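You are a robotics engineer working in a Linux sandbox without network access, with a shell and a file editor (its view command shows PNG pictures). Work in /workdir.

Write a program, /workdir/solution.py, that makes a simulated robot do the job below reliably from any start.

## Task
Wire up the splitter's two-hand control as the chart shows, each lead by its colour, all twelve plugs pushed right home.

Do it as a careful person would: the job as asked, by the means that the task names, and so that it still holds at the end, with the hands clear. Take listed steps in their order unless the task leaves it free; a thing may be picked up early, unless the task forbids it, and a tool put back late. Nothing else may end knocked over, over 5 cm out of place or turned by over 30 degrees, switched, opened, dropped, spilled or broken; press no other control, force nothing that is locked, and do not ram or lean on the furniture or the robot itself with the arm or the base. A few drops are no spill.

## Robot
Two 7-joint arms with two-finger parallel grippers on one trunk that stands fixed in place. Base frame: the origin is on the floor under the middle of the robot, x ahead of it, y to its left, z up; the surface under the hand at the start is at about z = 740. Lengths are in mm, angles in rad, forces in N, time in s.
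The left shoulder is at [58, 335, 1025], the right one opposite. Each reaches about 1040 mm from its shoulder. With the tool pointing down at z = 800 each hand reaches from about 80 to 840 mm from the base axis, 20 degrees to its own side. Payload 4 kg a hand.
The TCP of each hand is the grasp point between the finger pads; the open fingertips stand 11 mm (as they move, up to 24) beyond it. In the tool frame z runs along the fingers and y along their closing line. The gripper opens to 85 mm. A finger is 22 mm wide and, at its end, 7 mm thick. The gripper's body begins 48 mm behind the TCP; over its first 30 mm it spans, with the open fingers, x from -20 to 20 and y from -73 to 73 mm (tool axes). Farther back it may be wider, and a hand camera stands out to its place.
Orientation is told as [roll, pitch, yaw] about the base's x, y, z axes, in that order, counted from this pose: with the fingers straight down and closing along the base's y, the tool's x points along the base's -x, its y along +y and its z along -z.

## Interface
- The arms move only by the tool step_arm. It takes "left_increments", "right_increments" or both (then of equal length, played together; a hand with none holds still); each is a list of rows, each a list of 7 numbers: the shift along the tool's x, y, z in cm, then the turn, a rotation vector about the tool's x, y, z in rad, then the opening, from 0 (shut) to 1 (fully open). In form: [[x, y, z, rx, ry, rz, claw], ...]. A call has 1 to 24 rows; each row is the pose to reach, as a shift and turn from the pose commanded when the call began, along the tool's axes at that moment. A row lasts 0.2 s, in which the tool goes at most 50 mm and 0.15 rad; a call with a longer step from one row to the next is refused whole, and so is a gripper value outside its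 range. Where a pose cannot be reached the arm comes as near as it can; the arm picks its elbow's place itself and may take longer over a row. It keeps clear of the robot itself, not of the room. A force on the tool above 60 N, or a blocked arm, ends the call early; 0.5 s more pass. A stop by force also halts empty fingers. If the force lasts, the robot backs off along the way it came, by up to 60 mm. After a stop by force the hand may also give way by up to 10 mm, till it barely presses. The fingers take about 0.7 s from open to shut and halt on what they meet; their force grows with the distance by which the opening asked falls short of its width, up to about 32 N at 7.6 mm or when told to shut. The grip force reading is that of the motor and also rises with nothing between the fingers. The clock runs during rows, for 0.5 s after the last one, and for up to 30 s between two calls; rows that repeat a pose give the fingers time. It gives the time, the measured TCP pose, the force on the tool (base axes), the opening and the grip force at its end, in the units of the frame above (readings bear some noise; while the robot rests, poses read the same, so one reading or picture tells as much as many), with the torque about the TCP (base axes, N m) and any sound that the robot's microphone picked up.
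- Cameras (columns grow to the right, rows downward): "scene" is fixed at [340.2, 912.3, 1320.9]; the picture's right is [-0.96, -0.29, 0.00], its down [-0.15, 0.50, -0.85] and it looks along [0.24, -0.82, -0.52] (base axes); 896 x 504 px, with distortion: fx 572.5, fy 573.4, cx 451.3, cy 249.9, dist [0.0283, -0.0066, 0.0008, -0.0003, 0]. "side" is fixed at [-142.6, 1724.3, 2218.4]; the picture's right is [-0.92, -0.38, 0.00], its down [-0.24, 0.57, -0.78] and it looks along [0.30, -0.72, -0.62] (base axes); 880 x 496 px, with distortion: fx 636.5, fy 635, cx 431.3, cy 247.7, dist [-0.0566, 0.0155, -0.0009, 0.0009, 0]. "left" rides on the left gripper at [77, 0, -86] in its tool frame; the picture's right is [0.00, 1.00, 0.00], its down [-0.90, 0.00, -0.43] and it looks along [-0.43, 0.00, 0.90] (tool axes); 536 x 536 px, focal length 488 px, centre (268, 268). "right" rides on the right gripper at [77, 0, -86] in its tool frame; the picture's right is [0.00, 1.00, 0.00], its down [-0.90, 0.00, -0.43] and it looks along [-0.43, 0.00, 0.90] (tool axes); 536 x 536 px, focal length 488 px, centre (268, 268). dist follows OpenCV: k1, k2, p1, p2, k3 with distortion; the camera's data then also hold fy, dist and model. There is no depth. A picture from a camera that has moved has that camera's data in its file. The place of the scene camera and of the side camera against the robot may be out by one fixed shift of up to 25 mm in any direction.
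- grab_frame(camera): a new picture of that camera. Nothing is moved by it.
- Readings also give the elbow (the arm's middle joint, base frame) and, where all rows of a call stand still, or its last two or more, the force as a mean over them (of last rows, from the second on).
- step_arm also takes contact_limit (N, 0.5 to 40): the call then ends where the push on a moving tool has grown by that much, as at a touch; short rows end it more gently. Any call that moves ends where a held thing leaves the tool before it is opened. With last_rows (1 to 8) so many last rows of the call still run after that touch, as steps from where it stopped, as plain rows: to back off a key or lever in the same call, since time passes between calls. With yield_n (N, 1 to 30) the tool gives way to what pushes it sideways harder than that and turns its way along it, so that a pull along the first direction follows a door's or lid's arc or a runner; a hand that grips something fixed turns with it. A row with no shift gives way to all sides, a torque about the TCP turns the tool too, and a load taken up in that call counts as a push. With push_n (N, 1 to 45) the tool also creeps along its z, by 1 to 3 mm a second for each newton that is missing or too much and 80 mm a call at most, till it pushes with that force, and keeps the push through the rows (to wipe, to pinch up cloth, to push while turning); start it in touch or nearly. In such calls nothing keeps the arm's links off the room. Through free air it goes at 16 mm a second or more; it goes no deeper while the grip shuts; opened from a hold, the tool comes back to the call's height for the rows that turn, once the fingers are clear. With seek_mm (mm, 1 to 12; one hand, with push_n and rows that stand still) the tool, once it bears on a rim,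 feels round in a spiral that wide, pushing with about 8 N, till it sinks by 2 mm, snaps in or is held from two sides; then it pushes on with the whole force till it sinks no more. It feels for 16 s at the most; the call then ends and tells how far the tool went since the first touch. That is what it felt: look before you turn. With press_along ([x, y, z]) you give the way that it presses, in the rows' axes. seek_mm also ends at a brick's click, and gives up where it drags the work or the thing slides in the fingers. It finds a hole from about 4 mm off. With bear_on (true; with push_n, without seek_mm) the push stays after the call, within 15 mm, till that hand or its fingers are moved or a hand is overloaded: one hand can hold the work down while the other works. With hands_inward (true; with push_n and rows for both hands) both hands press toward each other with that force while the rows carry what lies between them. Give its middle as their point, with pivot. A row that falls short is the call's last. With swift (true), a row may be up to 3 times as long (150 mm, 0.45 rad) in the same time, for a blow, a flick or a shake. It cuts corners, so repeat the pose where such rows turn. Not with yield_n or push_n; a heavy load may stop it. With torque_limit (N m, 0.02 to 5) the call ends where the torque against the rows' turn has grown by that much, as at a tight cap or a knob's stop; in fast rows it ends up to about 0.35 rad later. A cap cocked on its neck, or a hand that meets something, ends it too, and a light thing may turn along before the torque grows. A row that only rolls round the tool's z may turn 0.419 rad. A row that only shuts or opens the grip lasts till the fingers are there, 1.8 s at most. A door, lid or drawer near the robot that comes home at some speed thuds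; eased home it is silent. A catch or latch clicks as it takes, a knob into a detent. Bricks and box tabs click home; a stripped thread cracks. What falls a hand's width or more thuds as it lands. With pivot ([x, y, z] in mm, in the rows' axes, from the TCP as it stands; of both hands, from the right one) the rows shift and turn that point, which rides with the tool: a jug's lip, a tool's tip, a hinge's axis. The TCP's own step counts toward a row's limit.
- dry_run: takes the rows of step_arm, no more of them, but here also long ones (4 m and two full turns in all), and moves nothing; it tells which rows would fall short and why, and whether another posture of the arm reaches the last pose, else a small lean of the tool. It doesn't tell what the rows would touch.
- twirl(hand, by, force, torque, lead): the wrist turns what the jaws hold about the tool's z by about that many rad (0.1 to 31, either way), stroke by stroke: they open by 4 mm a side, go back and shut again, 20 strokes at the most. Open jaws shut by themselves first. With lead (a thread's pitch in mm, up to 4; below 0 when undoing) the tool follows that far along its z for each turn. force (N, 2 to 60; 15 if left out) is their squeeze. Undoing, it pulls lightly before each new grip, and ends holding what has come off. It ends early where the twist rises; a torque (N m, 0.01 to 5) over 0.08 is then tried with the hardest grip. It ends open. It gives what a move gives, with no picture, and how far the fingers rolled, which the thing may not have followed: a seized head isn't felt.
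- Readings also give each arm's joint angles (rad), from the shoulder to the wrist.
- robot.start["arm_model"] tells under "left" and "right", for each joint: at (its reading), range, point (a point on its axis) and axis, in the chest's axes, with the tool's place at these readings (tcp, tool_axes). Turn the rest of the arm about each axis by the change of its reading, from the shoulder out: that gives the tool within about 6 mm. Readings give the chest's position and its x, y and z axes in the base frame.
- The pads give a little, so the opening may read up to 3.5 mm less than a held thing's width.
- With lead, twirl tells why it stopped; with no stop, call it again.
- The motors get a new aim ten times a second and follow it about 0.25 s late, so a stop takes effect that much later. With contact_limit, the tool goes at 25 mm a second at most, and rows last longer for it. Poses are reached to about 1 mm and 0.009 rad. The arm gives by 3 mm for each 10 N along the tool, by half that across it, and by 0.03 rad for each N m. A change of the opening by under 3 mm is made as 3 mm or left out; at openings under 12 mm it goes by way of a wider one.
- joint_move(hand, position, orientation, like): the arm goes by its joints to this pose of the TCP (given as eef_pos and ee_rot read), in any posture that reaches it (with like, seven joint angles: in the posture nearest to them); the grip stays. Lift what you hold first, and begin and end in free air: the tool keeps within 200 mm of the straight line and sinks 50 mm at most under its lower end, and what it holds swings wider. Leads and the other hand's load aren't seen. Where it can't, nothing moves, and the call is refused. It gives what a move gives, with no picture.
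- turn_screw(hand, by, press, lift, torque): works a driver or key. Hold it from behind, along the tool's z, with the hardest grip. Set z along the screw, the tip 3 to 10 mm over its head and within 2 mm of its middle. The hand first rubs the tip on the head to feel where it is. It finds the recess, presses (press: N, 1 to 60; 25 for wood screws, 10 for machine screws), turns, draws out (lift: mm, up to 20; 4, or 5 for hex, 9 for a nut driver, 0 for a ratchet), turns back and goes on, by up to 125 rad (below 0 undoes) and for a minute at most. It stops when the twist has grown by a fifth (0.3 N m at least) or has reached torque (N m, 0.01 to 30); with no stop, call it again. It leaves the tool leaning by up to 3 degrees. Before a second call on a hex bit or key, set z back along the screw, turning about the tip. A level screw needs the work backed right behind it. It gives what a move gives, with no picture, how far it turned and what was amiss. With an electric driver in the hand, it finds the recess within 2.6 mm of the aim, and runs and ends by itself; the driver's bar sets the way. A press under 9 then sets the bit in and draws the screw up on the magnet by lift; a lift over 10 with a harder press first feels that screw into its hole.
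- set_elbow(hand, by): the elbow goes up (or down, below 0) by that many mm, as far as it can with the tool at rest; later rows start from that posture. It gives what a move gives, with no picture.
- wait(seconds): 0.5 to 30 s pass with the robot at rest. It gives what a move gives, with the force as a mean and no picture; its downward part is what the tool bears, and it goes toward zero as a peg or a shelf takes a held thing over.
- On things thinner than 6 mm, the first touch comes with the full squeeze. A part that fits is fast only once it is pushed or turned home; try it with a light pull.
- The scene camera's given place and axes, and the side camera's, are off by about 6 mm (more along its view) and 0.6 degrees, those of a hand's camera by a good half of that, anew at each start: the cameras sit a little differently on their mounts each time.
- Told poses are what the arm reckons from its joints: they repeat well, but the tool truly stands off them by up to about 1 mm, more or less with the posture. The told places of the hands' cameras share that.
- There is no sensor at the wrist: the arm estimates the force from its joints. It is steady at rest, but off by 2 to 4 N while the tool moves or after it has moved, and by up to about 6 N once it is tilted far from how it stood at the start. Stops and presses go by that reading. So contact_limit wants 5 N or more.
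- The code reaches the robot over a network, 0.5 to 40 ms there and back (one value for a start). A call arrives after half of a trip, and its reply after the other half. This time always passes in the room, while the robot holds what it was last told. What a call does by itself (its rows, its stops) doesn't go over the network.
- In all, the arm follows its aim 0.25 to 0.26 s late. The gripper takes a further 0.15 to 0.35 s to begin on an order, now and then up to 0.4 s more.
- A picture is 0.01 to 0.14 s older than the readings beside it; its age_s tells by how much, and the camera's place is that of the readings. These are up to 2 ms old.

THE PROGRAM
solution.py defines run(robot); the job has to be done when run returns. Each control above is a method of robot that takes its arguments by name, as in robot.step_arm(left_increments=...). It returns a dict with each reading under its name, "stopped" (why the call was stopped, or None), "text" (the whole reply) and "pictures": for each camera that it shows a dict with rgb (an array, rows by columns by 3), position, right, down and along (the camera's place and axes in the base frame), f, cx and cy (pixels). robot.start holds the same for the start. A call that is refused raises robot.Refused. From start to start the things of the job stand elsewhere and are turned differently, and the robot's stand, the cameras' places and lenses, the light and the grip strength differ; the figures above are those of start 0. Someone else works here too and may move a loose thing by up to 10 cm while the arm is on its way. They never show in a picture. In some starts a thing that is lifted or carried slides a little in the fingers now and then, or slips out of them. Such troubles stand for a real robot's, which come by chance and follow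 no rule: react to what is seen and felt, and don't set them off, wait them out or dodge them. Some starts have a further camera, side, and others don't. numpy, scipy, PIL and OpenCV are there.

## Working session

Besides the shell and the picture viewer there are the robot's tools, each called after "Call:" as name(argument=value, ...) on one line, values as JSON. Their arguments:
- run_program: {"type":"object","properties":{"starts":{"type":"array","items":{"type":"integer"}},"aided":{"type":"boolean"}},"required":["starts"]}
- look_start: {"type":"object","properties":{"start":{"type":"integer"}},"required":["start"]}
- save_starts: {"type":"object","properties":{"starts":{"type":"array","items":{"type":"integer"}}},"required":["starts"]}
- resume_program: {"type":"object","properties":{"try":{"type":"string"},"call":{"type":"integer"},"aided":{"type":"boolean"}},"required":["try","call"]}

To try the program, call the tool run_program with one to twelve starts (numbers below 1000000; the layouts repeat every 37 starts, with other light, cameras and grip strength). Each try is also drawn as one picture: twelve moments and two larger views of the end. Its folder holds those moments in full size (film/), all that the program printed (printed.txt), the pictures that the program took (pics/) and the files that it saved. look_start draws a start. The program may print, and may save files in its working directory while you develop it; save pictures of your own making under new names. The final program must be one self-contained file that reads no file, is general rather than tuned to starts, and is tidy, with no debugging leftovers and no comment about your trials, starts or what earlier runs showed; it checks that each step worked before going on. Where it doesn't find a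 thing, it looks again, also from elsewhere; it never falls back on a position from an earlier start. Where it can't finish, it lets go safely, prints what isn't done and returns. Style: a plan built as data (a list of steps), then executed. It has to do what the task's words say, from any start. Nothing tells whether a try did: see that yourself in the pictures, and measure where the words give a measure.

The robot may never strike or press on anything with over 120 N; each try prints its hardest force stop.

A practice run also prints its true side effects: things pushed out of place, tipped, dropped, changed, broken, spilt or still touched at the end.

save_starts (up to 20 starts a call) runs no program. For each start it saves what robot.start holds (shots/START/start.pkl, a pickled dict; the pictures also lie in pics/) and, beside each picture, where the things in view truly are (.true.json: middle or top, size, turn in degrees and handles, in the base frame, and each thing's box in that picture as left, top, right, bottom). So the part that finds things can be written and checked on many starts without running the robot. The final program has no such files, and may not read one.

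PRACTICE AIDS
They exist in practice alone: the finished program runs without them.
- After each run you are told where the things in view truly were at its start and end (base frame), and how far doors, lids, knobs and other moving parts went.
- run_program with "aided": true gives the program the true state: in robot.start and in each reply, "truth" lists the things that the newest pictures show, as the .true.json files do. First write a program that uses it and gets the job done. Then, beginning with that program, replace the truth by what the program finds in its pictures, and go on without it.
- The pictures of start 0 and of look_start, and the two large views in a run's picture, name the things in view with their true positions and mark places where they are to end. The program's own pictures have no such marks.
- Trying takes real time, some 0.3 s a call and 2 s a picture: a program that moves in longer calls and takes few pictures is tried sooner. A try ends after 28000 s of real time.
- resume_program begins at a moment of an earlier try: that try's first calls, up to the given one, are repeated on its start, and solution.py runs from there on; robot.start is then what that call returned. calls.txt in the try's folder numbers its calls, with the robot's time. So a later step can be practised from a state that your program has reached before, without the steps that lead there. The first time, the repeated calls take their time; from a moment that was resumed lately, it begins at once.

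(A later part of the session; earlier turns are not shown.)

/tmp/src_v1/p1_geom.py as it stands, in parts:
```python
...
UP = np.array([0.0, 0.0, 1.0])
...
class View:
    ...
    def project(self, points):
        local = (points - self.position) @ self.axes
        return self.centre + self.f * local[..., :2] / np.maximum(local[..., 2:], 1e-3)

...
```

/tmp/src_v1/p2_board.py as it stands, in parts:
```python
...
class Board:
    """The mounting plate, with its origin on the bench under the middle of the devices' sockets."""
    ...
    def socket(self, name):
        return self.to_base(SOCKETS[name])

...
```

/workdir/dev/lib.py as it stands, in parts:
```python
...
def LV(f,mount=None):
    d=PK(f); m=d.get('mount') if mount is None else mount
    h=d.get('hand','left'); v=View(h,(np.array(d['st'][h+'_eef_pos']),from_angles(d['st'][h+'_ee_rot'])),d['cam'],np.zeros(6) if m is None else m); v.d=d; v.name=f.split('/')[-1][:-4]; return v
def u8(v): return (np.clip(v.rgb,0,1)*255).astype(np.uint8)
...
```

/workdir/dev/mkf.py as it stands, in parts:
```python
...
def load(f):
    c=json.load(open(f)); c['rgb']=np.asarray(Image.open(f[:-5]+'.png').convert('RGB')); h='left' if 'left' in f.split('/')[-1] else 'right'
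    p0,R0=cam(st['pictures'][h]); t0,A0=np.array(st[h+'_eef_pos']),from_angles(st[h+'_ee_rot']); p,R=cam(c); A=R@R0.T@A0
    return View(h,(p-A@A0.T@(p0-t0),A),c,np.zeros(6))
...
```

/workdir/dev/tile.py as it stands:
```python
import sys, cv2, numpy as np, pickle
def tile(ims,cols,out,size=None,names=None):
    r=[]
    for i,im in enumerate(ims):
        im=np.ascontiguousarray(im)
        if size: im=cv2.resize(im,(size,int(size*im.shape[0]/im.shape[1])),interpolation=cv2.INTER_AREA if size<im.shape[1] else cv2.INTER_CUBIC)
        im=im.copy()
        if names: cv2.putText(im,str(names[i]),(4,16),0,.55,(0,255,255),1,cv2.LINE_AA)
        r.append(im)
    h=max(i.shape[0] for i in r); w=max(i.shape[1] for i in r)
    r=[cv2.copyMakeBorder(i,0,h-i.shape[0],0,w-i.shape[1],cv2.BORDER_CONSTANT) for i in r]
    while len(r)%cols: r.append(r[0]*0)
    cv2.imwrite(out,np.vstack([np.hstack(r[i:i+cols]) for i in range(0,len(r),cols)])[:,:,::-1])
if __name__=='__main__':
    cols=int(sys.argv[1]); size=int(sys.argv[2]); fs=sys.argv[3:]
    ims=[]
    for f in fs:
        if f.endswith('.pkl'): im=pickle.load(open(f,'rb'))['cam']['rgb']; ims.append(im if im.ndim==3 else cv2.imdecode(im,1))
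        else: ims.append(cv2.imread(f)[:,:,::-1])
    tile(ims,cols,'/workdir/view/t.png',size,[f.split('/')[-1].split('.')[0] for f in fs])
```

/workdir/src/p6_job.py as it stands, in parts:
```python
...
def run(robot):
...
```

Call:
run_program(starts=[3019,3025,3028,3031,4003,4009,4011,4013,4016,4023,4027,4029])

```text
start 3019: the program ran to its end; ended at 1168 s after 658 calls; force stops 0; side effects: none; picture: runs/046_start3019/film.png
truly, at the start (base frame, mm): green lead middle [649.0, 363.0, 743.0]; green plug middle [529.0, 404.0, 747.0], turned -101.0 degrees; green plug middle [522.0, 371.0, 747.0], turned -101.0 degrees; yellow lead middle [526.0, -433.0, 743.0]; yellow plug middle [414.0, -373.0, 747.0], turned -110.0 degrees; yellow plug middle [402.0, -405.0, 747.0], turned -110.0 degrees; white lead middle [559.0, 290.0, 754.0]; white plug middle [454.0, 334.0, 747.0], turned -128.0 degrees; white plug middle [433.0, 307.0, 747.0], turned -128.0 degrees; red lead middle [456.0, -210.0, 747.0]; red plug middle [413.0, -98.0, 747.0], turned -102.0 degrees; red plug middle [406.0, -131.0, 747.0], turned -102.0 degrees; orange lead middle [573.0, 568.0, 743.0]; orange plug middle [455.0, 519.0, 747.0], turned -60.0 degrees; orange plug middle [472.0, 490.0, 747.0], turned -60.0 degrees; blue lead middle [530.0, -228.0, 743.0]
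truly, at the end (base frame, mm): green lead middle [554.0, 137.0, 811.0]; green plug middle [649.0, 155.0, 812.0], turned -1.0 degrees; green plug middle [532.0, 89.0, 796.0], turned -84.0 degrees; yellow lead middle [567.0, 181.0, 829.0]; yellow plug middle [649.0, 113.0, 812.0], turned -103.0 degrees; yellow plug middle [532.0, 245.0, 796.0], turned 179.0 degrees; white lead middle [579.0, -8.0, 810.0]; white plug middle [649.0, 70.0, 812.0], turned 115.0 degrees; white plug middle [532.0, -67.0, 796.0], turned 115.0 degrees; red lead middle [660.0, 108.0, 823.0]; red plug middle [532.0, 167.0, 796.0], turned -2.0 degrees; red plug middle [649.0, 29.0, 812.0], turned -80.0 degrees; orange lead middle [586.0, -88.0, 810.0]; orange plug middle [532.0, -145.0, 796.0], turned -1.0 degrees; orange plug middle [649.0, -13.0, 812.0], turned -74.0 degrees; blue lead middle [561.0, -51.0, 814.0]
take_hanging: stopped in row 7 (left hand): the held thing left the tool; the commanded pose is now the measured one.
plug_in: stopped in row 5 (left hand): the held thing left the tool; the commanded pose is now the measured one.

start 3025: the program ran to its end; ended at 1413 s after 786 calls; force stops 0; side effects: none; picture: runs/046_start3025/film.png
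truly, at the start (base frame, mm): green lead middle [529.0, 409.0, 743.0]; green plug middle [402.0, 422.0, 747.0], turned -88.0 degrees; green plug middle [403.0, 388.0, 747.0], turned -88.0 degrees; yellow lead middle [655.0, -370.0, 743.0]; yellow plug middle [531.0, -339.0, 747.0], turned -96.0 degrees; yellow plug middle [527.0, -372.0, 747.0], turned -97.0 degrees; white lead middle [481.0, 322.0, 744.0]; white plug middle [394.0, 245.0, 747.0], turned -59.0 degrees; white plug middle [412.0, 216.0, 747.0], turned -59.0 degrees; red lead middle [604.0, -252.0, 743.0]; red plug middle [482.0, -214.0, 747.0], turned -103.0 degrees; red plug middle [477.0, -246.0, 747.0], turned -102.0 degrees; orange lead middle [682.0, 471.0, 743.0]; orange plug middle [561.0, 513.0, 747.0], turned -102.0 degrees; orange plug middle [555.0, 480.0, 747.0], turned -102.0 degrees; blue lead middle [581.0, -281.0, 746.0]
truly, at the end (base frame, mm): green lead middle [575.0, 88.0, 823.0]; green plug middle [649.0, 155.0, 812.0], turned 1.0 degrees; green plug middle [532.0, 89.0, 796.0], turned -74.0 degrees; yellow lead middle [634.0, 214.0, 805.0]; yellow plug middle [532.0, 245.0, 796.0], turned -157.0 degrees; yellow plug middle [649.0, 113.0, 812.0], turned 10.0 degrees; white lead middle [634.0, 4.0, 837.0]; white plug middle [532.0, -67.0, 796.0], turned 131.0 degrees; white plug middle [649.0, 71.0, 812.0], turned -73.0 degrees; red lead middle [604.0, 86.0, 832.0]; red plug middle [649.0, 30.0, 812.0], turned -91.0 degrees; red plug middle [532.0, 167.0, 796.0], turned 179.0 degrees; orange lead middle [565.0, -80.0, 830.0]; orange plug middle [532.0, -145.0, 796.0], turned -2.0 degrees; orange plug middle [649.0, -13.0, 812.0], turned -85.0 degrees; blue lead middle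 [559.0, -34.0, 813.0]
plug_in: its plug did not go into VALVE.
unplug: its plug does not come out of A.

start 3028: the program ran to its end; ended at 1065 s after 590 calls; force stops 0; side effects: none; picture: runs/046_start3028/film.png
truly, at the start (base frame, mm): green lead middle [546.0, 350.0, 743.0]; green plug middle [420.0, 370.0, 747.0], turned -91.0 degrees; green plug middle [420.0, 336.0, 747.0], turned -91.0 degrees; yellow lead middle [641.0, -454.0, 743.0]; yellow plug middle [514.0, -468.0, 747.0], turned -76.0 degrees; yellow plug middle [522.0, -501.0, 747.0], turned -76.0 degrees; white lead middle [497.0, 257.0, 743.0]; white plug middle [381.0, 249.0, 747.0], turned -98.0 degrees; white plug middle [377.0, 215.0, 747.0], turned -98.0 degrees; red lead middle [559.0, -255.0, 744.0]; red plug middle [431.0, -239.0, 747.0], turned -81.0 degrees; red plug middle [436.0, -273.0, 747.0], turned -81.0 degrees; orange lead middle [615.0, 400.0, 743.0]; orange plug middle [508.0, 468.0, 747.0], turned -115.0 degrees; orange plug middle [494.0, 437.0, 747.0], turned -115.0 degrees; blue lead middle [579.0, -382.0, 743.0]
truly, at the end (base frame, mm): green lead middle [610.0, 113.0, 805.0]; green plug middle [532.0, 39.0, 796.0], turned -163.0 degrees; green plug middle [649.0, 105.0, 812.0], turned -23.0 degrees; yellow lead middle [631.0, 164.0, 806.0]; yellow plug middle [532.0, 195.0, 796.0], turned -156.0 degrees; yellow plug middle [649.0, 63.0, 812.0], turned 11.0 degrees; white lead middle [619.0, -54.0, 828.0]; white plug middle [532.0, -117.0, 796.0], turned 129.0 degrees; white plug middle [649.0, 21.0, 812.0], turned -71.0 degrees; red lead middle [647.0, 81.0, 821.0]; red plug middle [532.0, 117.0, 796.0], turned -136.0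 degrees; red plug middle [649.0, -20.0, 812.0], turned -46.0 degrees; orange lead middle [637.0, -163.0, 805.0]; orange plug middle [649.0, -63.0, 812.0], turned -164.0 degrees; orange plug middle [532.0, -195.0, 796.0], turned -24.0 degrees; blue lead middle [559.0, -96.0, 810.0]

start 3031: the program ran to its end; ended at 1043 s after 594 calls; force stops 0; side effects: none; picture: runs/046_start3031/film.png
truly, at the start (base frame, mm): green lead middle [637.0, 233.0, 744.0]; green plug middle [540.0, 312.0, 747.0], turned -123.0 degrees; green plug middle [530.0, 301.0, 747.0], turned -120.0 degrees; yellow lead middle [557.0, -446.0, 744.0]; yellow plug middle [447.0, -511.0, 747.0], turned -53.0 degrees; yellow plug middle [468.0, -538.0, 747.0], turned -52.0 degrees; white lead middle [593.0, 230.0, 745.0]; white plug middle [464.0, 230.0, 747.0], turned -87.0 degrees; white plug middle [471.0, 204.0, 747.0], turned -82.0 degrees; red lead middle [638.0, -378.0, 743.0]; red plug middle [528.0, -314.0, 747.0], turned -114.0 degrees; red plug middle [515.0, -345.0, 747.0], turned -113.0 degrees; orange lead middle [536.0, 360.0, 743.0]; orange plug middle [429.0, 429.0, 747.0], turned -115.0 degrees; orange plug middle [414.0, 398.0, 747.0], turned -115.0 degrees; blue lead middle [541.0, -328.0, 745.0]
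truly, at the end (base frame, mm): green lead middle [588.0, -22.0, 811.0]; green plug middle [649.0, 55.0, 812.0], turned 37.0 degrees; green plug middle [532.0, -11.0, 796.0], turned -126.0 degrees; yellow lead middle [637.0, 113.0, 805.0]; yellow plug middle [532.0, 145.0, 796.0], turned -157.0 degrees; yellow plug middle [649.0, 13.0, 812.0], turned -9.0 degrees; white lead middle [643.0, -140.0, 821.0]; white plug middle [649.0, -29.0, 812.0], turned -167.0 degrees; white plug middle [532.0, -167.0, 796.0], turned -24.0 degrees; red lead middle [570.0, -2.0, 829.0]; red plug middle [649.0, -71.0, 812.0], turned -91.0 degrees; red plug middle [532.0, 67.0, 796.0], turned -178.0 degrees; orange lead middle [638.0, -213.0, 807.0]; orange plug middle [649.0, -113.0, 812.0], turned -163.0 degrees; orange plug middle [532.0, -245.0, 796.0], turned -24.0 degrees; blue lead middle [615.0, -170.0, 811.0]

start 4003: the program ran to its end; ended at 1059 s after 594 calls; force stops 0; side effects: none; picture: runs/046_start4003/film.png
truly, at the start (base frame, mm): green lead middle [684.0, 520.0, 743.0]; green plug middle [561.0, 466.0, 747.0], turned -59.0 degrees; green plug middle [605.0, 423.0, 747.0], turned -53.0 degrees; yellow lead middle [704.0, -293.0, 743.0]; yellow plug middle [578.0, -316.0, 747.0], turned -72.0 degrees; yellow plug middle [589.0, -348.0, 747.0], turned -72.0 degrees; white lead middle [560.0, 367.0, 743.0]; white plug middle [435.0, 391.0, 747.0], turned -93.0 degrees; white plug middle [433.0, 357.0, 747.0], turned -93.0 degrees; red lead middle [623.0, -173.0, 743.0]; red plug middle [494.0, -165.0, 747.0], turned -81.0 degrees; red plug middle [499.0, -198.0, 747.0], turned -81.0 degrees; orange lead middle [587.0, 513.0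, 744.0]; orange plug middle [463.0, 546.0, 747.0], turned -95.0 degrees; orange plug middle [459.0, 511.0, 747.0], turned -99.0 degrees; blue lead middle [607.0, -267.0, 743.0]
truly, at the end (base frame, mm): green lead middle [605.0, 190.0, 811.0]; green plug middle [699.0, 205.0, 812.0], turned 0.0 degrees; green plug middle [582.0, 139.0, 796.0], turned -87.0 degrees; yellow lead middle [685.0, 263.0, 805.0]; yellow plug middle [582.0, 295.0, 796.0], turned -156.0 degrees; yellow plug middle [699.0, 163.0, 812.0], turned 6.0 degrees; white lead middle [618.0, 44.0, 817.0]; white plug middle [582.0, -17.0, 796.0], turned -2.0 degrees; white plug middle [699.0, 120.0, 812.0], turned -88.0 degrees; red lead middle [696.0, 188.0, 819.0]; red plug middle [582.0, 217.0, 796.0], turned -144.0 degrees; red plug middle [699.0, 79.0, 812.0], turned -31.0 degrees; orange lead middle [679.0, -55.0, 814.0]; orange plug middle [582.0, -95.0, 796.0], turned -136.0 degrees; orange plug middle [699.0, 37.0, 812.0], turned -19.0 degrees; blue lead middle [601.0, 8.0, 825.0]

start 4009: the program ran to its end; ended at 1104 s after 626 calls; force stops 0; side effects: none; picture: runs/046_start4009/film.png
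truly, at the start (base frame, mm): green lead middle [630.0, 335.0, 744.0]; green plug middle [499.0, 346.0, 748.0], turned -88.0 degrees; green plug middle [509.0, 299.0, 747.0], turned -82.0 degrees; yellow lead middle [648.0, -456.0, 743.0]; yellow plug middle [523.0, -456.0, 747.0], turned -81.0 degrees; yellow plug middle [525.0, -499.0, 747.0], turned -78.0 degrees; white lead middle [697.0, 253.0, 743.0]; white plug middle [573.0, 250.0, 747.0], turned -81.0 degrees; white plug middle [572.0, 214.0, 747.0], turned -76.0 degrees; red lead middle [514.0, -351.0, 743.0]; red plug middle [396.0, -302.0, 747.0], turned -105.0 degrees; red plug middle [388.0, -335.0, 747.0], turned -105.0 degrees; orange lead middle [530.0, 354.0, 743.0]; orange plug middle [406.0, 324.0, 747.0], turned -71.0 degrees; orange plug middle [419.0, 292.0, 747.0], turned -74.0 degrees; blue lead middle [534.0, -504.0, 743.0]
truly, at the end (base frame, mm): green lead middle [549.0, 39.0, 822.0]; green plug middle [649.0, 55.0, 812.0], turned 0.0 degrees; green plug middle [532.0, -11.0, 796.0], turned -76.0 degrees; yellow lead middle [566.0, 83.0, 829.0]; yellow plug middle [649.0, 13.0, 812.0], turned -101.0 degrees; yellow plug middle [532.0, 145.0, 796.0], turned -176.0 degrees; white lead middle [644.0, -140.0, 821.0]; white plug middle [649.0, -29.0, 812.0], turned -165.0 degrees; white plug middle [532.0, -167.0, 796.0], turned -23.0 degrees; red lead middle [570.0, 0.0, 823.0]; red plug middle [649.0, -70.0, 812.0], turned -95.0 degrees; red plug middle [532.0, 67.0, 796.0], turned -178.0 degrees; orange lead middle [637.0, -213.0, 805.0]; orange plug middle [649.0, -113.0, 812.0], turned -166.0 degrees; orange plug middle [532.0, -245.0, 796.0], turned -22.0 degrees; blue lead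 middle [560.0, -137.0, 811.0]

start 4011: the program ran to its end; ended at 1135 s after 623 calls; force stops 0; side effects: none; picture: runs/046_start4011/film.png
truly, at the start (base frame, mm): green lead middle [738.0, 308.0, 743.0]; green plug middle [613.0, 332.0, 747.0], turned -93.0 degrees; green plug middle [611.0, 298.0, 747.0], turned -93.0 degrees; yellow lead middle [617.0, -587.0, 743.0]; yellow plug middle [521.0, -502.0, 747.0], turned -124.0 degrees; yellow plug middle [502.0, -531.0, 747.0], turned -124.0 degrees; white lead middle [736.0, 202.0, 743.0]; white plug middle [618.0, 241.0, 747.0], turned -107.0 degrees; white plug middle [608.0, 208.0, 747.0], turned -107.0 degrees; red lead middle [458.0, -334.0, 745.0]; red plug middle [458.0, -224.0, 747.0], turned -62.0 degrees; red plug middle [355.0, -312.0, 714.0], turned -42.0 degrees; orange lead middle [658.0, 403.0, 743.0]; orange plug middle [535.0, 434.0, 747.0], turned -97.0 degrees; orange plug middle [531.0, 401.0, 747.0], turned -97.0 degrees; blue lead middle [578.0, -378.0, 743.0]
truly, at the end (base frame, mm): green lead middle [659.0, 63.0, 804.0]; green plug middle [582.0, -11.0, 796.0], turned -162.0 degrees; green plug middle [699.0, 55.0, 812.0], turned -24.0 degrees; yellow lead middle [690.0, 116.0, 817.0]; yellow plug middle [582.0, 145.0, 796.0], turned -158.0 degrees; yellow plug middle [699.0, 13.0, 812.0], turned -9.0 degrees; white lead middle [700.0, -134.0, 821.0]; white plug middle [699.0, -30.0, 812.0], turned -139.0 degrees; white plug middle [582.0, -167.0, 796.0], turned -47.0 degrees; red lead middle [685.0, -15.0, 835.0]; red plug middle [699.0, -71.0, 812.0], turned -49.0 degrees; red plug middle [582.0, 67.0, 796.0], turned -14.0 degrees;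 orange lead middle [622.0, -182.0, 830.0]; orange plug middle [582.0, -245.0, 796.0], turned 2.0 degrees; orange plug middle [699.0, -113.0, 812.0], turned -72.0 degrees; blue lead middle [606.0, -144.0, 810.0]

start 4013: the program ran to its end; ended at 1466 s after 865 calls; force stops 0; side effects: none; picture: runs/046_start4013/film.png
truly, at the start (base frame, mm): green lead middle [659.0, 388.0, 743.0]; green plug middle [532.0, 374.0, 747.0], turned -76.0 degrees; green plug middle [540.0, 341.0, 747.0], turned -76.0 degrees; yellow lead middle [650.0, -405.0, 743.0]; yellow plug middle [532.0, -454.0, 747.0], turned -60.0 degrees; yellow plug middle [549.0, -483.0, 747.0], turned -60.0 degrees; white lead middle [638.0, 270.0, 743.0]; white plug middle [514.0, 297.0, 747.0], turned -95.0 degrees; white plug middle [511.0, 263.0, 747.0], turned -95.0 degrees; red lead middle [439.0, -249.0, 747.0]; red plug middle [404.0, -162.0, 747.0], turned -57.0 degrees; red plug middle [422.0, -190.0, 747.0], turned -58.0 degrees; orange lead middle [537.0, 318.0, 746.0]; orange plug middle [413.0, 332.0, 747.0], turned -92.0 degrees; orange plug middle [412.0, 298.0, 747.0], turned -92.0 degrees; blue lead middle [520.0, -278.0, 743.0]
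truly, at the end (base frame, mm): green lead middle [606.0, 116.0, 806.0]; green plug middle [532.0, 39.0, 796.0], turned -162.0 degrees; green plug middle [649.0, 105.0, 812.0], turned -21.0 degrees; yellow lead middle [639.0, 166.0, 817.0]; yellow plug middle [532.0, 195.0, 796.0], turned -155.0 degrees; yellow plug middle [649.0, 63.0, 812.0], turned 14.0 degrees; white lead middle [644.0, -90.0, 816.0]; white plug middle [649.0, 20.0, 812.0], turned -162.0 degrees; white plug middle [532.0, -117.0, 796.0], turned -26.0 degrees; red lead middle [629.0, 58.0, 817.0]; red plug middle [649.0, -21.0, 812.0], turned -39.0 degrees; red plug middle [532.0, 117.0, 796.0], turned -2.0 degrees; orange lead middle [641.0, -160.0, 804.0]; orange plug middle [649.0, -63.0, 812.0], turned -159.0 degrees; orange plug middle [532.0, -195.0, 796.0], turned -19.0 degrees; blue lead middle [560.0, -95.0, 810.0]
take_hanging: its plug hangs too crooked to be reached.
take_hanging: its plug hangs too crooked to be reached.
take_hanging: its plug hangs too crooked to be reached.
take_hanging: its plug hangs too crooked to be reached.
take_hanging: its plug hangs too crooked to be reached.
take_hanging: its plug hangs too crooked to be reached.
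put_down: stopped in row 11 (right hand): the held thing left the tool; the commanded pose is now the measured one.

start 4016: the program ran to its end; ended at 1255 s after 700 calls; force stops 0; side effects: none; picture: runs/046_start4016/film.png
truly, at the start (base frame, mm): green lead middle [719.0, 301.0, 744.0]; green plug middle [593.0, 318.0, 747.0], turned -94.0 degrees; green plug middle [592.0, 286.0, 747.0], turned -88.0 degrees; yellow lead middle [712.0, -440.0, 743.0]; yellow plug middle [598.0, -496.0, 747.0], turned -56.0 degrees; yellow plug middle [617.0, -524.0, 747.0], turned -56.0 degrees; white lead middle [583.0, 259.0, 743.0]; white plug middle [457.0, 237.0, 747.0], turned -52.0 degrees; white plug middle [478.0, 211.0, 747.0], turned -52.0 degrees; red lead middle [678.0, -343.0, 743.0]; red plug middle [575.0, -296.0, 747.0], turned -74.0 degrees; red plug middle [584.0, -329.0, 747.0], turned -74.0 degrees; orange lead middle [680.0, 361.0, 746.0]; orange plug middle [568.0, 421.0, 747.0], turned -114.0 degrees; orange plug middle [557.0, 392.0, 747.0], turned -111.0 degrees; blue lead middle [591.0, -313.0, 746.0]
truly, at the end (base frame, mm): green lead middle [604.0, 38.0, 811.0]; green plug middle [699.0, 55.0, 812.0], turned 1.0 degrees; green plug middle [582.0, -11.0, 796.0], turned -89.0 degrees; yellow lead middle [618.0, 84.0, 829.0]; yellow plug middle [699.0, 13.0, 812.0], turned -106.0 degrees; yellow plug middle [582.0, 145.0, 796.0], turned 179.0 degrees; white lead middle [607.0, -75.0, 803.0]; white plug middle [582.0, -167.0, 796.0], turned -39.0 degrees; white plug middle [699.0, -30.0, 812.0], turned -141.0 degrees; red lead middle [624.0, -45.0, 837.0]; red plug middle [582.0, 67.0, 796.0], turned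 55.0 degrees; red plug middle [699.0, -71.0, 812.0], turned -98.0 degrees; orange lead middle [676.0, -204.0, 813.0]; orange plug middle [582.0, -245.0, 796.0], turned -132.0 degrees; orange plug middle [699.0, -113.0, 812.0], turned -23.0 degrees; blue lead middle [607.0, -152.0, 827.0]
plug_in: its plug did not go into C.
take_hanging: stopped in row 6 (left hand): the held thing left the tool; the commanded pose is now the measured one.
take_hanging: stopped in row 7 (right hand): the held thing left the tool; the commanded pose is now the measured one.
take_hanging: stopped in row 11 (right hand): the held thing left the tool; the commanded pose is now the measured one.

start 4023: the program ran to its end; ended at 1235 s after 703 calls; force stops 0; side effects: none; picture: runs/046_start4023/film.png
truly, at the start (base frame, mm): green lead middle [576.0, 448.0, 743.0]; green plug middle [449.0, 464.0, 747.0], turned -90.0 degrees; green plug middle [449.0, 430.0, 747.0], turned -90.0 degrees; yellow lead middle [669.0, -401.0, 743.0]; yellow plug middle [561.0, -333.0, 747.0], turned -114.0 degrees; yellow plug middle [547.0, -364.0, 747.0], turned -114.0 degrees; white lead middle [514.0, 361.0, 743.0]; white plug middle [392.0, 390.0, 747.0], turned -103.0 degrees; white plug middle [385.0, 357.0, 747.0], turned -103.0 degrees; red lead middle [506.0, -225.0, 743.0]; red plug middle [387.0, -179.0, 747.0], turned -101.0 degrees; red plug middle [380.0, -213.0, 747.0], turned -107.0 degrees; orange lead middle [622.0, 576.0, 743.0]; orange plug middle [499.0, 606.0, 747.0], turned -96.0 degrees; orange plug middle [495.0, 572.0, 747.0], turned -96.0 degrees; blue lead middle [599.0, -208.0, 745.0]
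truly, at the end (base frame, mm): green lead middle [608.0, 215.0, 811.0]; green plug middle [532.0, 139.0, 796.0], turned -179.0 degrees; green plug middle [649.0, 205.0, 812.0], turned -24.0 degrees; yellow lead middle [562.0, 229.0, 830.0]; yellow plug middle [649.0, 163.0, 812.0], turned -96.0 degrees; yellow plug middle [532.0, 295.0, 796.0], turned 179.0 degrees; white lead middle [574.0, 54.0, 825.0]; white plug middle [532.0, -17.0, 796.0], turned -23.0 degrees; white plug middle [649.0, 121.0, 812.0], turned -41.0 degrees; red lead middle [643.0, 190.0, 820.0]; red plug middle [532.0, 217.0, 796.0], turned -156.0 degrees; red plug middle [649.0, 79.0, 812.0], turned -15.0 degrees; orange lead middle [633.0, -64.0, 806.0]; orange plug middle [649.0, 37.0, 812.0], turned 158.0 degrees; orange plug middle [532.0, -95.0, 796.0], turned -23.0 degrees; blue lead middle [558.0, 7.0, 830.0]
plug_in: its plug did not go into MOTOR.

start 4027: the program ran to its end; ended at 1209 s after 681 calls; force stops 0; side effects: none; picture: runs/046_start4027/film.png
truly, at the start (base frame, mm): green lead middle [546.0, 350.0, 743.0]; green plug middle [420.0, 370.0, 747.0], turned -91.0 degrees; green plug middle [420.0, 336.0, 747.0], turned -91.0 degrees; yellow lead middle [641.0, -455.0, 743.0]; yellow plug middle [514.0, -469.0, 747.0], turned -76.0 degrees; yellow plug middle [522.0, -502.0, 747.0], turned -76.0 degrees; white lead middle [497.0, 257.0, 743.0]; white plug middle [381.0, 249.0, 747.0], turned -98.0 degrees; white plug middle [377.0, 215.0, 747.0], turned -98.0 degrees; red lead middle [559.0, -255.0, 744.0]; red plug middle [431.0, -240.0, 747.0], turned -81.0 degrees; red plug middle [436.0, -273.0, 747.0], turned -81.0 degrees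; orange lead middle [616.0, 400.0, 743.0]; orange plug middle [508.0, 468.0, 747.0], turned -115.0 degrees; orange plug middle [494.0, 437.0, 747.0], turned -115.0 degrees; blue lead middle [579.0, -382.0, 743.0]
truly, at the end (base frame, mm): green lead middle [610.0, 113.0, 805.0]; green plug middle [532.0, 39.0, 796.0], turned -164.0 degrees; green plug middle [649.0, 105.0, 812.0], turned -24.0 degrees; yellow lead middle [640.0, 162.0, 807.0]; yellow plug middle [532.0, 195.0, 796.0], turned -156.0 degrees; yellow plug middle [649.0, 63.0, 812.0], turned -17.0 degrees; white lead middle [639.0, -62.0, 818.0]; white plug middle [649.0, 20.0, 812.0], turned -102.0 degrees; white plug middle [532.0, -117.0, 796.0], turned -23.0 degrees; red lead middle [649.0, 79.0, 823.0]; red plug middle [532.0, 117.0, 796.0], turned -137.0 degrees; red plug middle [649.0, -21.0, 812.0], turned -50.0 degrees; orange lead middle [563.0, -132.0, 830.0]; orange plug middle [532.0, -195.0, 796.0], turned -5.0 degrees; orange plug middle [649.0, -63.0, 812.0], turned -89.0 degrees; blue lead middle [566.0, -121.0, 817.0]
plug_in: its plug did not go into F.
plug_in: its plug did not go into F.

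start 4029: the program ran to its end; ended at 1078 s after 607 calls; force stops 0; side effects: none; picture: runs/046_start4029/film.png
truly, at the start (base frame, mm): green lead middle [705.0, 387.0, 743.0]; green plug middle [579.0, 412.0, 747.0], turned -93.0 degrees; green plug middle [577.0, 378.0, 747.0], turned -93.0 degrees; yellow lead middle [679.0, -439.0, 744.0]; yellow plug middle [556.0, -441.0, 748.0], turned -81.0 degrees; yellow plug middle [550.0, -458.0, 747.0], turned -85.0 degrees; white lead middle [584.0, 342.0, 743.0]; white plug middle [456.0, 325.0, 747.0], turned -60.0 degrees; white plug middle [473.0, 295.0, 747.0], turned -60.0 degrees; red lead middle [733.0, -262.0, 743.0]; red plug middle [623.0, -198.0, 747.0], turned -112.0 degrees; red plug middle [610.0, -229.0, 747.0], turned -112.0 degrees; orange lead middle [569.0, 438.0, 743.0]; orange plug middle [458.0, 482.0, 747.0], turned -120.0 degrees; orange plug middle [440.0, 453.0, 747.0], turned -120.0 degrees; blue lead middle [596.0, -377.0, 743.0]
truly, at the end (base frame, mm): green lead middle [604.0, 138.0, 811.0]; green plug middle [699.0, 155.0, 812.0], turned -1.0 degrees; green plug middle [582.0, 89.0, 796.0], turned -88.0 degrees; yellow lead middle [687.0, 212.0, 805.0]; yellow plug middle [582.0, 245.0, 796.0], turned -158.0 degrees; yellow plug middle [699.0, 113.0, 812.0], turned -6.0 degrees; white lead middle [645.0, 3.0, 809.0]; white plug middle [699.0, 71.0, 812.0], turned 10.0 degrees; white plug middle [582.0, -67.0, 796.0], turned -49.0 degrees; red lead middle [692.0, 141.0, 818.0]; red plug middle [582.0, 167.0, 796.0], turned -158.0 degrees; red plug middle [699.0, 29.0, 812.0], turned -11.0 degrees; orange lead middle [695.0, -101.0, 811.0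]; orange plug middle [699.0, -13.0, 812.0], turned -139.0 degrees; orange plug middle [582.0, -145.0, 796.0], turned -22.0 degrees; blue lead middle [610.0, -37.0, 811.0]
```

```bash
cd /workdir; python dev/sum.py runs/046_* | cut -c1-330; python dev/chk.py runs/046_* | cut -c1-90
```

```text
runs/046_start3019  t=1168/2632 C:1t/12.6/0.2~ RAM:1t/12.7/1.0~ D:3t/12.9/0.5 STO:1t/12.8/0.2 A:1t2/12.9/0.8#326 VAL:3t/13.5/0.2~ F:1t/12.3/0.0 MOT:1t/12.6/0.0 B:1t/12.6/1.0 LEF:1t/12.4/0.5 E:1t/12.2/0.8 RIG:1t/12.4/1.2
  inspect 10 of 12 0.75 2.0 [('RIG', 2.0)]
  #1 park/swing_to 1 park/swing_to REFUSED it found no way there; nothing moved
  #28 >> PRINT take_hanging: stopped in row 7 (left hand): the held thing left the tool; the commanded pose is now the measured one.
  #293 >> PRINT plug_in: stopped in row 5 (left hand): the held thing left the tool; the commanded pose is now the measured one.
runs/046_start3025  t=1414/3375 C:1t/13.3/-0.2~ RAM:1t/13.8/0.5 D:1t/12.9/0.2 STO:2t/14.1/1.0 A:1t2/13.2/0.0#301 VAL:1t8/1.4/1.8#318 A:1t/12.9/0.8 VAL:1t/13.5/0.5 F:1t/13.0/-1.2 MOT:3t/13.7/1.5~ B:1t/12.6/1.2 LEF:1t/14.3/0.8 E:3t/13.1/-0.2 RIG:1t/14.1/1.0
  inspect 10 of 12 -1.25 1.5 []
  #327 >> PRINT plug_in: its plug did not go into VALVE.
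  #342 >> PRINT unplug: its plug does not come out of A.
  #365 unplug/rock 1,-1,1] op14.3 j[0.3,1.2,-1.0,1.3,-1.5,-0.9,-1.3] e1199  pop
  #365 >> rock -26 3 1.4 pop
runs/046_start3028  t=1065/2231 C:3t/12.6/0.0~ RAM:1t/13.4/0.5~ D:1t/12.4/0.5~ STO:1t/12.8/0.2 A:1t/12.5/0.2 VAL:1t/12.9/0.8 F:1t/12.7/0.0 MOT:1t/12.8/0.2 B:1t/12.8/-0.2 LEF:1t/13.4/0.5 E:1t/12.7/0.5 RIG:1t/13.3/0.2
  inspect 10 of 12 -0.25 2.0 [('STO', 1.75), ('LEF', 2.0)]
runs/046_start3031  t=1043/2332 C:1t/12.6/1.0~ RAM:1t/12.7/0.5 D:3t/12.3/0.2 STO:1t/12.8/0.2 A:1t/12.9/0.2 VAL:1t/13.0/0.0~ F:1t/12.6/-0.2 MOT:2t/13.0/1.2 B?:4t/12.9/-0.2 LEF:2t/12.2/0.5 E:1t/11.9/0.0 RIG:1t/12.6/0.8
  inspect 9 of 12 -0.75 2.25 [('LEF', 2.25)]
runs/046_start4003  t=1060/2348 C:1t/13.5/0.8~ RAM:1t/14.0/0.0~ D:1t/12.7/0.2 STO:1t/14.9/0.8 A:3t2/12.0/0.2#276 VAL:1t/13.7/0.8 F:1t/12.7/0.2 MOT:1t/13.4/0.8~ B:1t2/13.3/0.0#460 LEF:1t/13.4/0.5 E:1t/12.3/0.5~ RIG:1t/13.3/-0.2
  inspect 9 of 12 -0.25 2.75 [('STO', 1.75), ('RIG', 2.75), ('LEF', 2.5), ('F', 2.0)]
runs/046_start4009  t=1104/2463 C:1t/12.7/0.0~ RAM:1t/12.8/0.0~ D:1t/13.0/0.0 STO:1t/12.7/0.2 A:1t/12.4/0.2 VAL:1t/13.4/0.2 F:1t/12.3/-0.2 MOT:4t/13.1/1.2 B?:3t/12.7/-0.2 LEF:1t/13.1/1.0 E:1t/12.2/0.8 RIG:3t/12.7/0.8
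  inspect 11 of 12 0.25 2.75 [('STO', 2.5), ('LEF', 2.75), ('A', 1.75)]
runs/046_start4011  t=1135/2419 C:2t/12.4/1.5~ RAM:1t/13.1/1.5 D:1t/13.0/0.0 STO:1t/13.6/0.0 A:1t/12.3/0.5 VAL:2t/12.8/0.2 F:1t2/12.3/0.5#383 MOT:1t/13.4/1.0 B:1t/12.8/-1.0 LEF:1t/12.7/1.0 E:1t/12.2/0.0 RIG:1t/13.0/0.8
  inspect 10 of 12 -0.5 1.5 []
runs/046_start4013  t=1466/3063 C:1t/12.5/-0.2~ RAM:1t/13.3/-0.2 D:1t/12.5/0.2 STO:1t/13.2/0.5 A:7t2/12.6/-0.5#500 VAL:7t/13.0/0.5#523 F:1t/12.4/0.5 MOT:3t/13.0/0.8 B:1t/12.4/0.0~ LEF:1t/12.9/0.2 E:1t/12.4/0.2 RIG:2t/12.7/0.2
  inspect 11 of 12 0.0 2.25 [('STO', 1.75), ('LEF', 2.25)]
  #26 take_hanging/hold_up op14.4 j[-1.2,0.7,-2.3,1.6,-2.1,-1.3,-0.6] e1350  thud, thud
  #133 >> PRINT take_hanging: its plug hangs too crooked to be reached.
  #161 >> PRINT take_hanging: its plug hangs too crooked to be reached.
  #193 >> PRINT take_hanging: its plug hangs too crooked to be reached.
  #256 >> PRINT take_hanging: its plug hangs too crooked to be reached.
  #283 >> PRINT take_hanging: its plug hangs too crooked to be reached.
  #310 >> PRINT take_hanging: its plug hangs too crooked to be reached.
  #328 >> PRINT put_down: stopped in row 11 (right hand): the held thing left the tool; the commanded pose is now the measured one.
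  #751 >> lying [539.  273.7 749.4] [-0.75  0.65 -0.11] 2.16 0.6 False 20
runs/046_start4016  t=1255/2813 C:8t/13.7/#73 C:1t4/17.2/-0.5~#116 RAM:1t/13.2/0.8 D:1t/12.4/0.5 STO:1t/13.6/0.2 A:1t/12.5/0.5~ VAL:1t/12.7/0.5~ F:1t/12.4/0.2 MOT:1t/13.1/0.2~ B:1t/12.4/0.2 LEF:1t/12.6/0.8 E:1t2/12.2/0.2#655 RIG:1t/12.8/0.8
  inspect 9 of 12 -0.75 2.25 [('STO', 1.75), ('LEF', 2.25)]
  #89 >> PRINT plug_in: its plug did not go into C.
  #262 >> PRINT take_hanging: stopped in row 6 (left hand): the held thing left the tool; the commanded pose is now the measured one.
  #379 >> PRINT take_hanging: stopped in row 7 (right hand): the held thing left the tool; the commanded pose is now the measured one.
  #394 take_hanging/hold_up ft the tool; the commanded pose is now the measured one thud
  #395 >> PRINT take_hanging: stopped in row 11 (right hand): the held thing left the tool; the commanded pose is now the measured one.
runs/046_start4023  t=1235/2849 C:1t/12.9/-0.8~ RAM:1t/13.6/0.2~ D?:3t/13.0/-0.2 STO:1t/13.9/1.0 A:1t/12.6/0.8 VAL:1t/13.7/1.0 F:1t/12.7/0.0 MOT?:12t3/-0.3/#377 F:1t/12.6/0.5 MOT?:1t/12.3/-0.2 B:1t/12.8/0.8 LEF:3t/14.6/0.2 E?:1t/12.9/0.0 RIG:1t/13.6/0.5
  inspect 11 of 12 0.0 2.0 [('LEF', 2.0), ('VAL', 2.0)]
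  #397 >> PRINT plug_in: its plug did not go into MOTOR.
  #406 unplug/rock 0,0,1] op14.8 j[-0.0,1.1,-1.1,1.7,-1.4,-0.8,-1.4] e1232  pop
  #406 >> rock -26 3 -0.3 pop
runs/046_start4027  t=1209/2811 C:1t/13.5/0.2~ RAM:2t/13.7/-0.2~ D:1t/13.2/0.0 STO:1t/14.6/0.2 A:1t/12.5/0.5 VAL:1t/13.3/0.5 F?:1t/5.0/ F?:6t3/13.4/#393 F?:4t2/12.2/2.0#443 MOT:1t/13.4/0.2 B:1t/13.1/0.2 LEF:3t/14.0/0.0 E:1t/12.5/0.5 RIG:1t/14.6/0.5
  inspect 10 of 12 -0.25 2.75 [('VAL', 2.75)]
  #366 >> PRINT plug_in: its plug did not go into F.
  #416 >> PRINT plug_in: its plug did not go into F.
runs/046_start4029  t=1078/2181 C:1t/12.9/0.8~ RAM:3t/14.1/0.5 D:1t/13.1/1.5 STO:1t/13.0/1.0 A:1t/12.4/0.5 VAL:1t/13.1/0.8~ F:1t/12.6/0.5 MOT:1t/13.6/0.8 B:1t/12.5/0.5 LEF:1t/12.9/0.0 E:1t/12.4/1.0 RIG:1t/13.2/0.5
  inspect 11 of 12 0.0 2.0 [('B', 2.0), ('MOT', 2.0)]
046_start3019  F end 1.00(2.0) close 0.00(1.9); MOTOR end 0.75(1.8) close 1.00(1.9); | 657
046_start3025  F end 1.25(1.9) close 1.75(1.9); MOTOR end -1.50(1.7) close 1.00(1.6); | 78
046_start3028  F end -0.25(2.0) close -0.50(2.1); MOTOR end -1.25(1.7) close 0.75(1.8); | 
046_start3031  F end 0.00(2.0) close 0.00(1.9); MOTOR end 0.00(1.7) close -0.25(1.8); | 59
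046_start4003  F end 1.75(2.0) close 0.75(2.0); MOTOR end 1.25(1.5) close 1.25(1.6); | 594
046_start4009  F end 0.25(1.9) close 2.00(2.0); MOTOR end 0.75(1.8) close 1.75(1.7); | 626
046_start4011  F end 0.00(2.0) close -0.75(2.0); MOTOR end 0.50(1.8) close 1.00(1.7); | 62
046_start4013  F end 0.50(1.9) close -0.50(2.0); MOTOR end 0.25(1.8) close 1.00(1.9); | 86
046_start4016  F end -0.25(2.0) close -0.50(1.9); MOTOR end 2.25(1.6) close 0.25(1.3); | 7
046_start4023  F end 0.50(2.0) close -1.25(2.0); MOTOR end -0.50(1.8) close -0.50(1.8); | 
046_start4027  F end 1.00(1.9) close 0.75(1.9); MOTOR end -0.50(1.8) close 0.25(1.9); | 68
046_start4029  F end 1.50(1.9) close -1.00(1.9); MOTOR end 1.50(1.7) close -0.25(1.7); | 6
```

View /workdir/view/t.png

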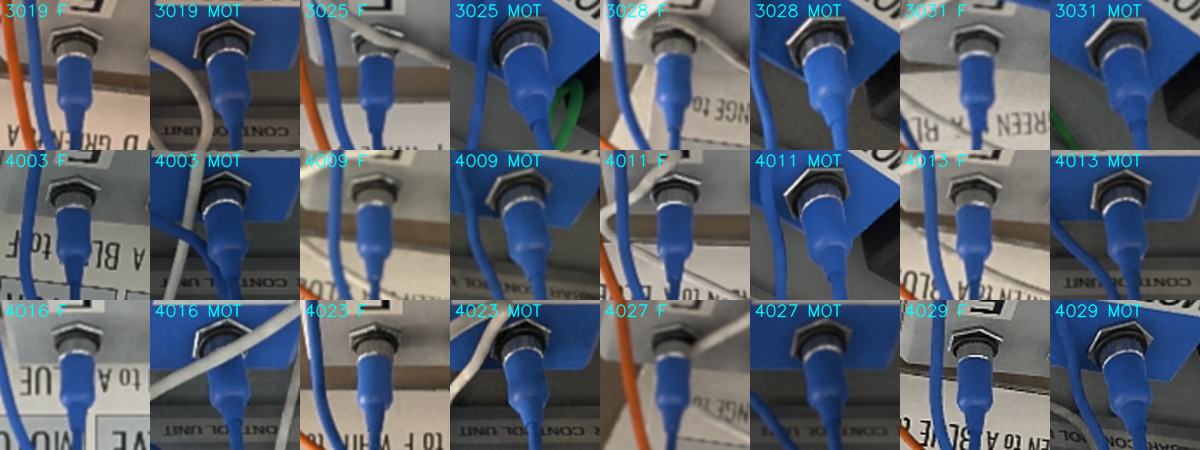

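```bash
cd /workdir; grep -n ">> \(hanging\|lying\|PRINT\)" runs/046_start4013/log.txt | sed -n 6,45p | cut -c1-120; grep -n "REFUSED\|dry" runs/046_start4013/log.txt | head; python - <<'E'
import sys; sys.path.insert(0,'dev')
from lib import *
ims=[];nm=[]
def crop(run,tag,sock,k,seated=None):
    fs=[f for f in sorted(glob.glob(f'runs/{run}/p*.pkl'))]
    out=[]
    for f in fs:
        d=pickle.load(open(f,'rb'))
        if d['board'] is None or not d['tag'].endswith(tag): continue
        m=Board(d['board']).socket(sock); p=np.array(d['st'][d['hand']+'_eef_pos'])
        if np.linalg.norm(p-m)<k and d['colour']==seated:
            v=LV(f); u=v.project(m+8*UP); w=int(110*v.f/np.linalg.norm(m-v.position))
            ims.append(cv2.resize(cv2.getRectSubPix(u8(v),(w,w),tuple(map(float,u))),(260,260),interpolation=cv2.INTER_CUBIC)); nm.append(run[-4:]+' '+v.name[:5])
crop('046_start4027','look_at_held','F',80,'blue'); crop('046_start4027','let_go','F',95,'blue')
crop('046_start3025','let_go','F',95,'blue'); crop('046_start3025','look_at_held','VALVE',80,'green'); crop('046_start4023','look_at_held','MOTOR',80,'blue')
tile(ims,6,'view/t.png',None,nm)
E
```

```text
131:>> lying [ 405.  -161.2  745.5] [-0.84 -0.53 -0.1 ] 2.12 0.3 True 28
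151:>> hanging [507.7 -18.7 989.6] [0.99 0.1  0.07] 1.45
153:>> PRINT take_hanging: its plug hangs too crooked to be reached.
168:>> hanging [508.7 -19.2 989.2] [0.99 0.11 0.07] 1.40
170:>> PRINT take_hanging: its plug hangs too crooked to be reached.
189:>> hanging [508.5 -19.3 989.1] [0.99 0.11 0.07] 1.45
191:>> PRINT take_hanging: its plug hangs too crooked to be reached.
211:>> lying [ 671.4 -388.4  745.9] [ 0.25 -0.97 -0.06] 2.08 0.5 True 28
243:>> hanging [438.6  14.5 958. ] [-0.72  0.61 -0.34] 1.37
244:>> PRINT take_hanging: its plug hangs too crooked to be reached.
259:>> hanging [438.8  14.9 958.4] [-0.72  0.61 -0.34] 1.36
260:>> PRINT take_hanging: its plug hangs too crooked to be reached.
275:>> hanging [438.7  14.4 957.9] [-0.72  0.62 -0.33] 1.37
276:>> PRINT take_hanging: its plug hangs too crooked to be reached.
282:>> PRINT put_down: stopped in row 11 (right hand): the held thing left the tool; the commanded pose is now the measu
298:>> lying [ 636.9 -318.4  746. ] [-0.1   0.99 -0.04] 2.18 0.4 True 28
318:>> hanging [506.7 -19.6 984.7] [0.97 0.22 0.05] 1.47
322:>> hanging [507.7 -20.8 983.9] [0.95 0.3  0.09] 1.40 h0 s28
355:>> hanging [511.9 -11.9 956.4] [ 0.42 -0.66 -0.63] 1.57
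359:>> hanging [512.2 -11.5 956.1] [ 0.42 -0.67 -0.61] 1.50 h-10 s28
421:>> lying [533.3 374.2 745. ] [-0.97 -0.23 -0.12] 2.11 0.3 True 28
441:>> hanging [499.5 -41.2 957.2] [-0.02  0.04 -1.  ] 1.43
444:>> hanging [499.5 -41.1 956.9] [-0.02  0.05 -1.  ] 1.43 h70 s34
465:>> hanging [480.8  12.9 984. ] [-0.41 -0.21 -0.89] 1.40
468:>> hanging [480.9  12.7 983.9] [-0.4  -0.22 -0.89] 1.42 h-100 s28
553:>> lying [ 394.3 -249.6  749.5] [-0.99  0.09 -0.06] 2.15 0.5 True 28
575:>> hanging [510.3  36.5 950.9] [-0.01 -0.04 -1.  ] 1.38
578:>> hanging [510.7  36.1 950. ] [-0.01 -0.06 -1.  ] 1.37 h-70 s34
601:>> hanging [428.1   5.3 971.2] [ 0.48 -0.17 -0.86] 1.55
605:>> hanging [428.2   5.5 971. ] [ 0.49 -0.17 -0.86] 1.50 h20 s28
667:>> lying [ 550.4 -482.8  746.8] [-0.86 -0.5  -0.11] 2.13 0.3 True 28
689:>> hanging [493.1  42.5 954.1] [-0.02 -0.04 -1.  ] 1.42
692:>> hanging [493.5  42.2 953.2] [-0.01 -0.05 -1.  ] 1.39 h-70 s34
713:>> hanging [489.5 -15.8 979.9] [-0.4   0.12 -0.91] 1.49
716:>> hanging [489.4 -15.8 979.8] [-0.39  0.13 -0.91] 1.48 h80 s33
774:>> lying [536.5 268.8 747.8] [-0.76  0.65 -0.08] 2.16 0.5 True 28
790:>> lying [539.  273.7 749.4] [-0.75  0.65 -0.11] 2.16 0.6 False 20
806:>> lying [542.  319.8 745.1] [-0.72  0.68 -0.09] 2.19 0.4 True 28
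830:>> hanging [504.1 -41.2 951.8] [-0.12  0.03 -0.99] 1.47
833:>> hanging [504.  -41.1 951.5] [-0.11  0.04 -0.99] 1.43 h80 s36
```

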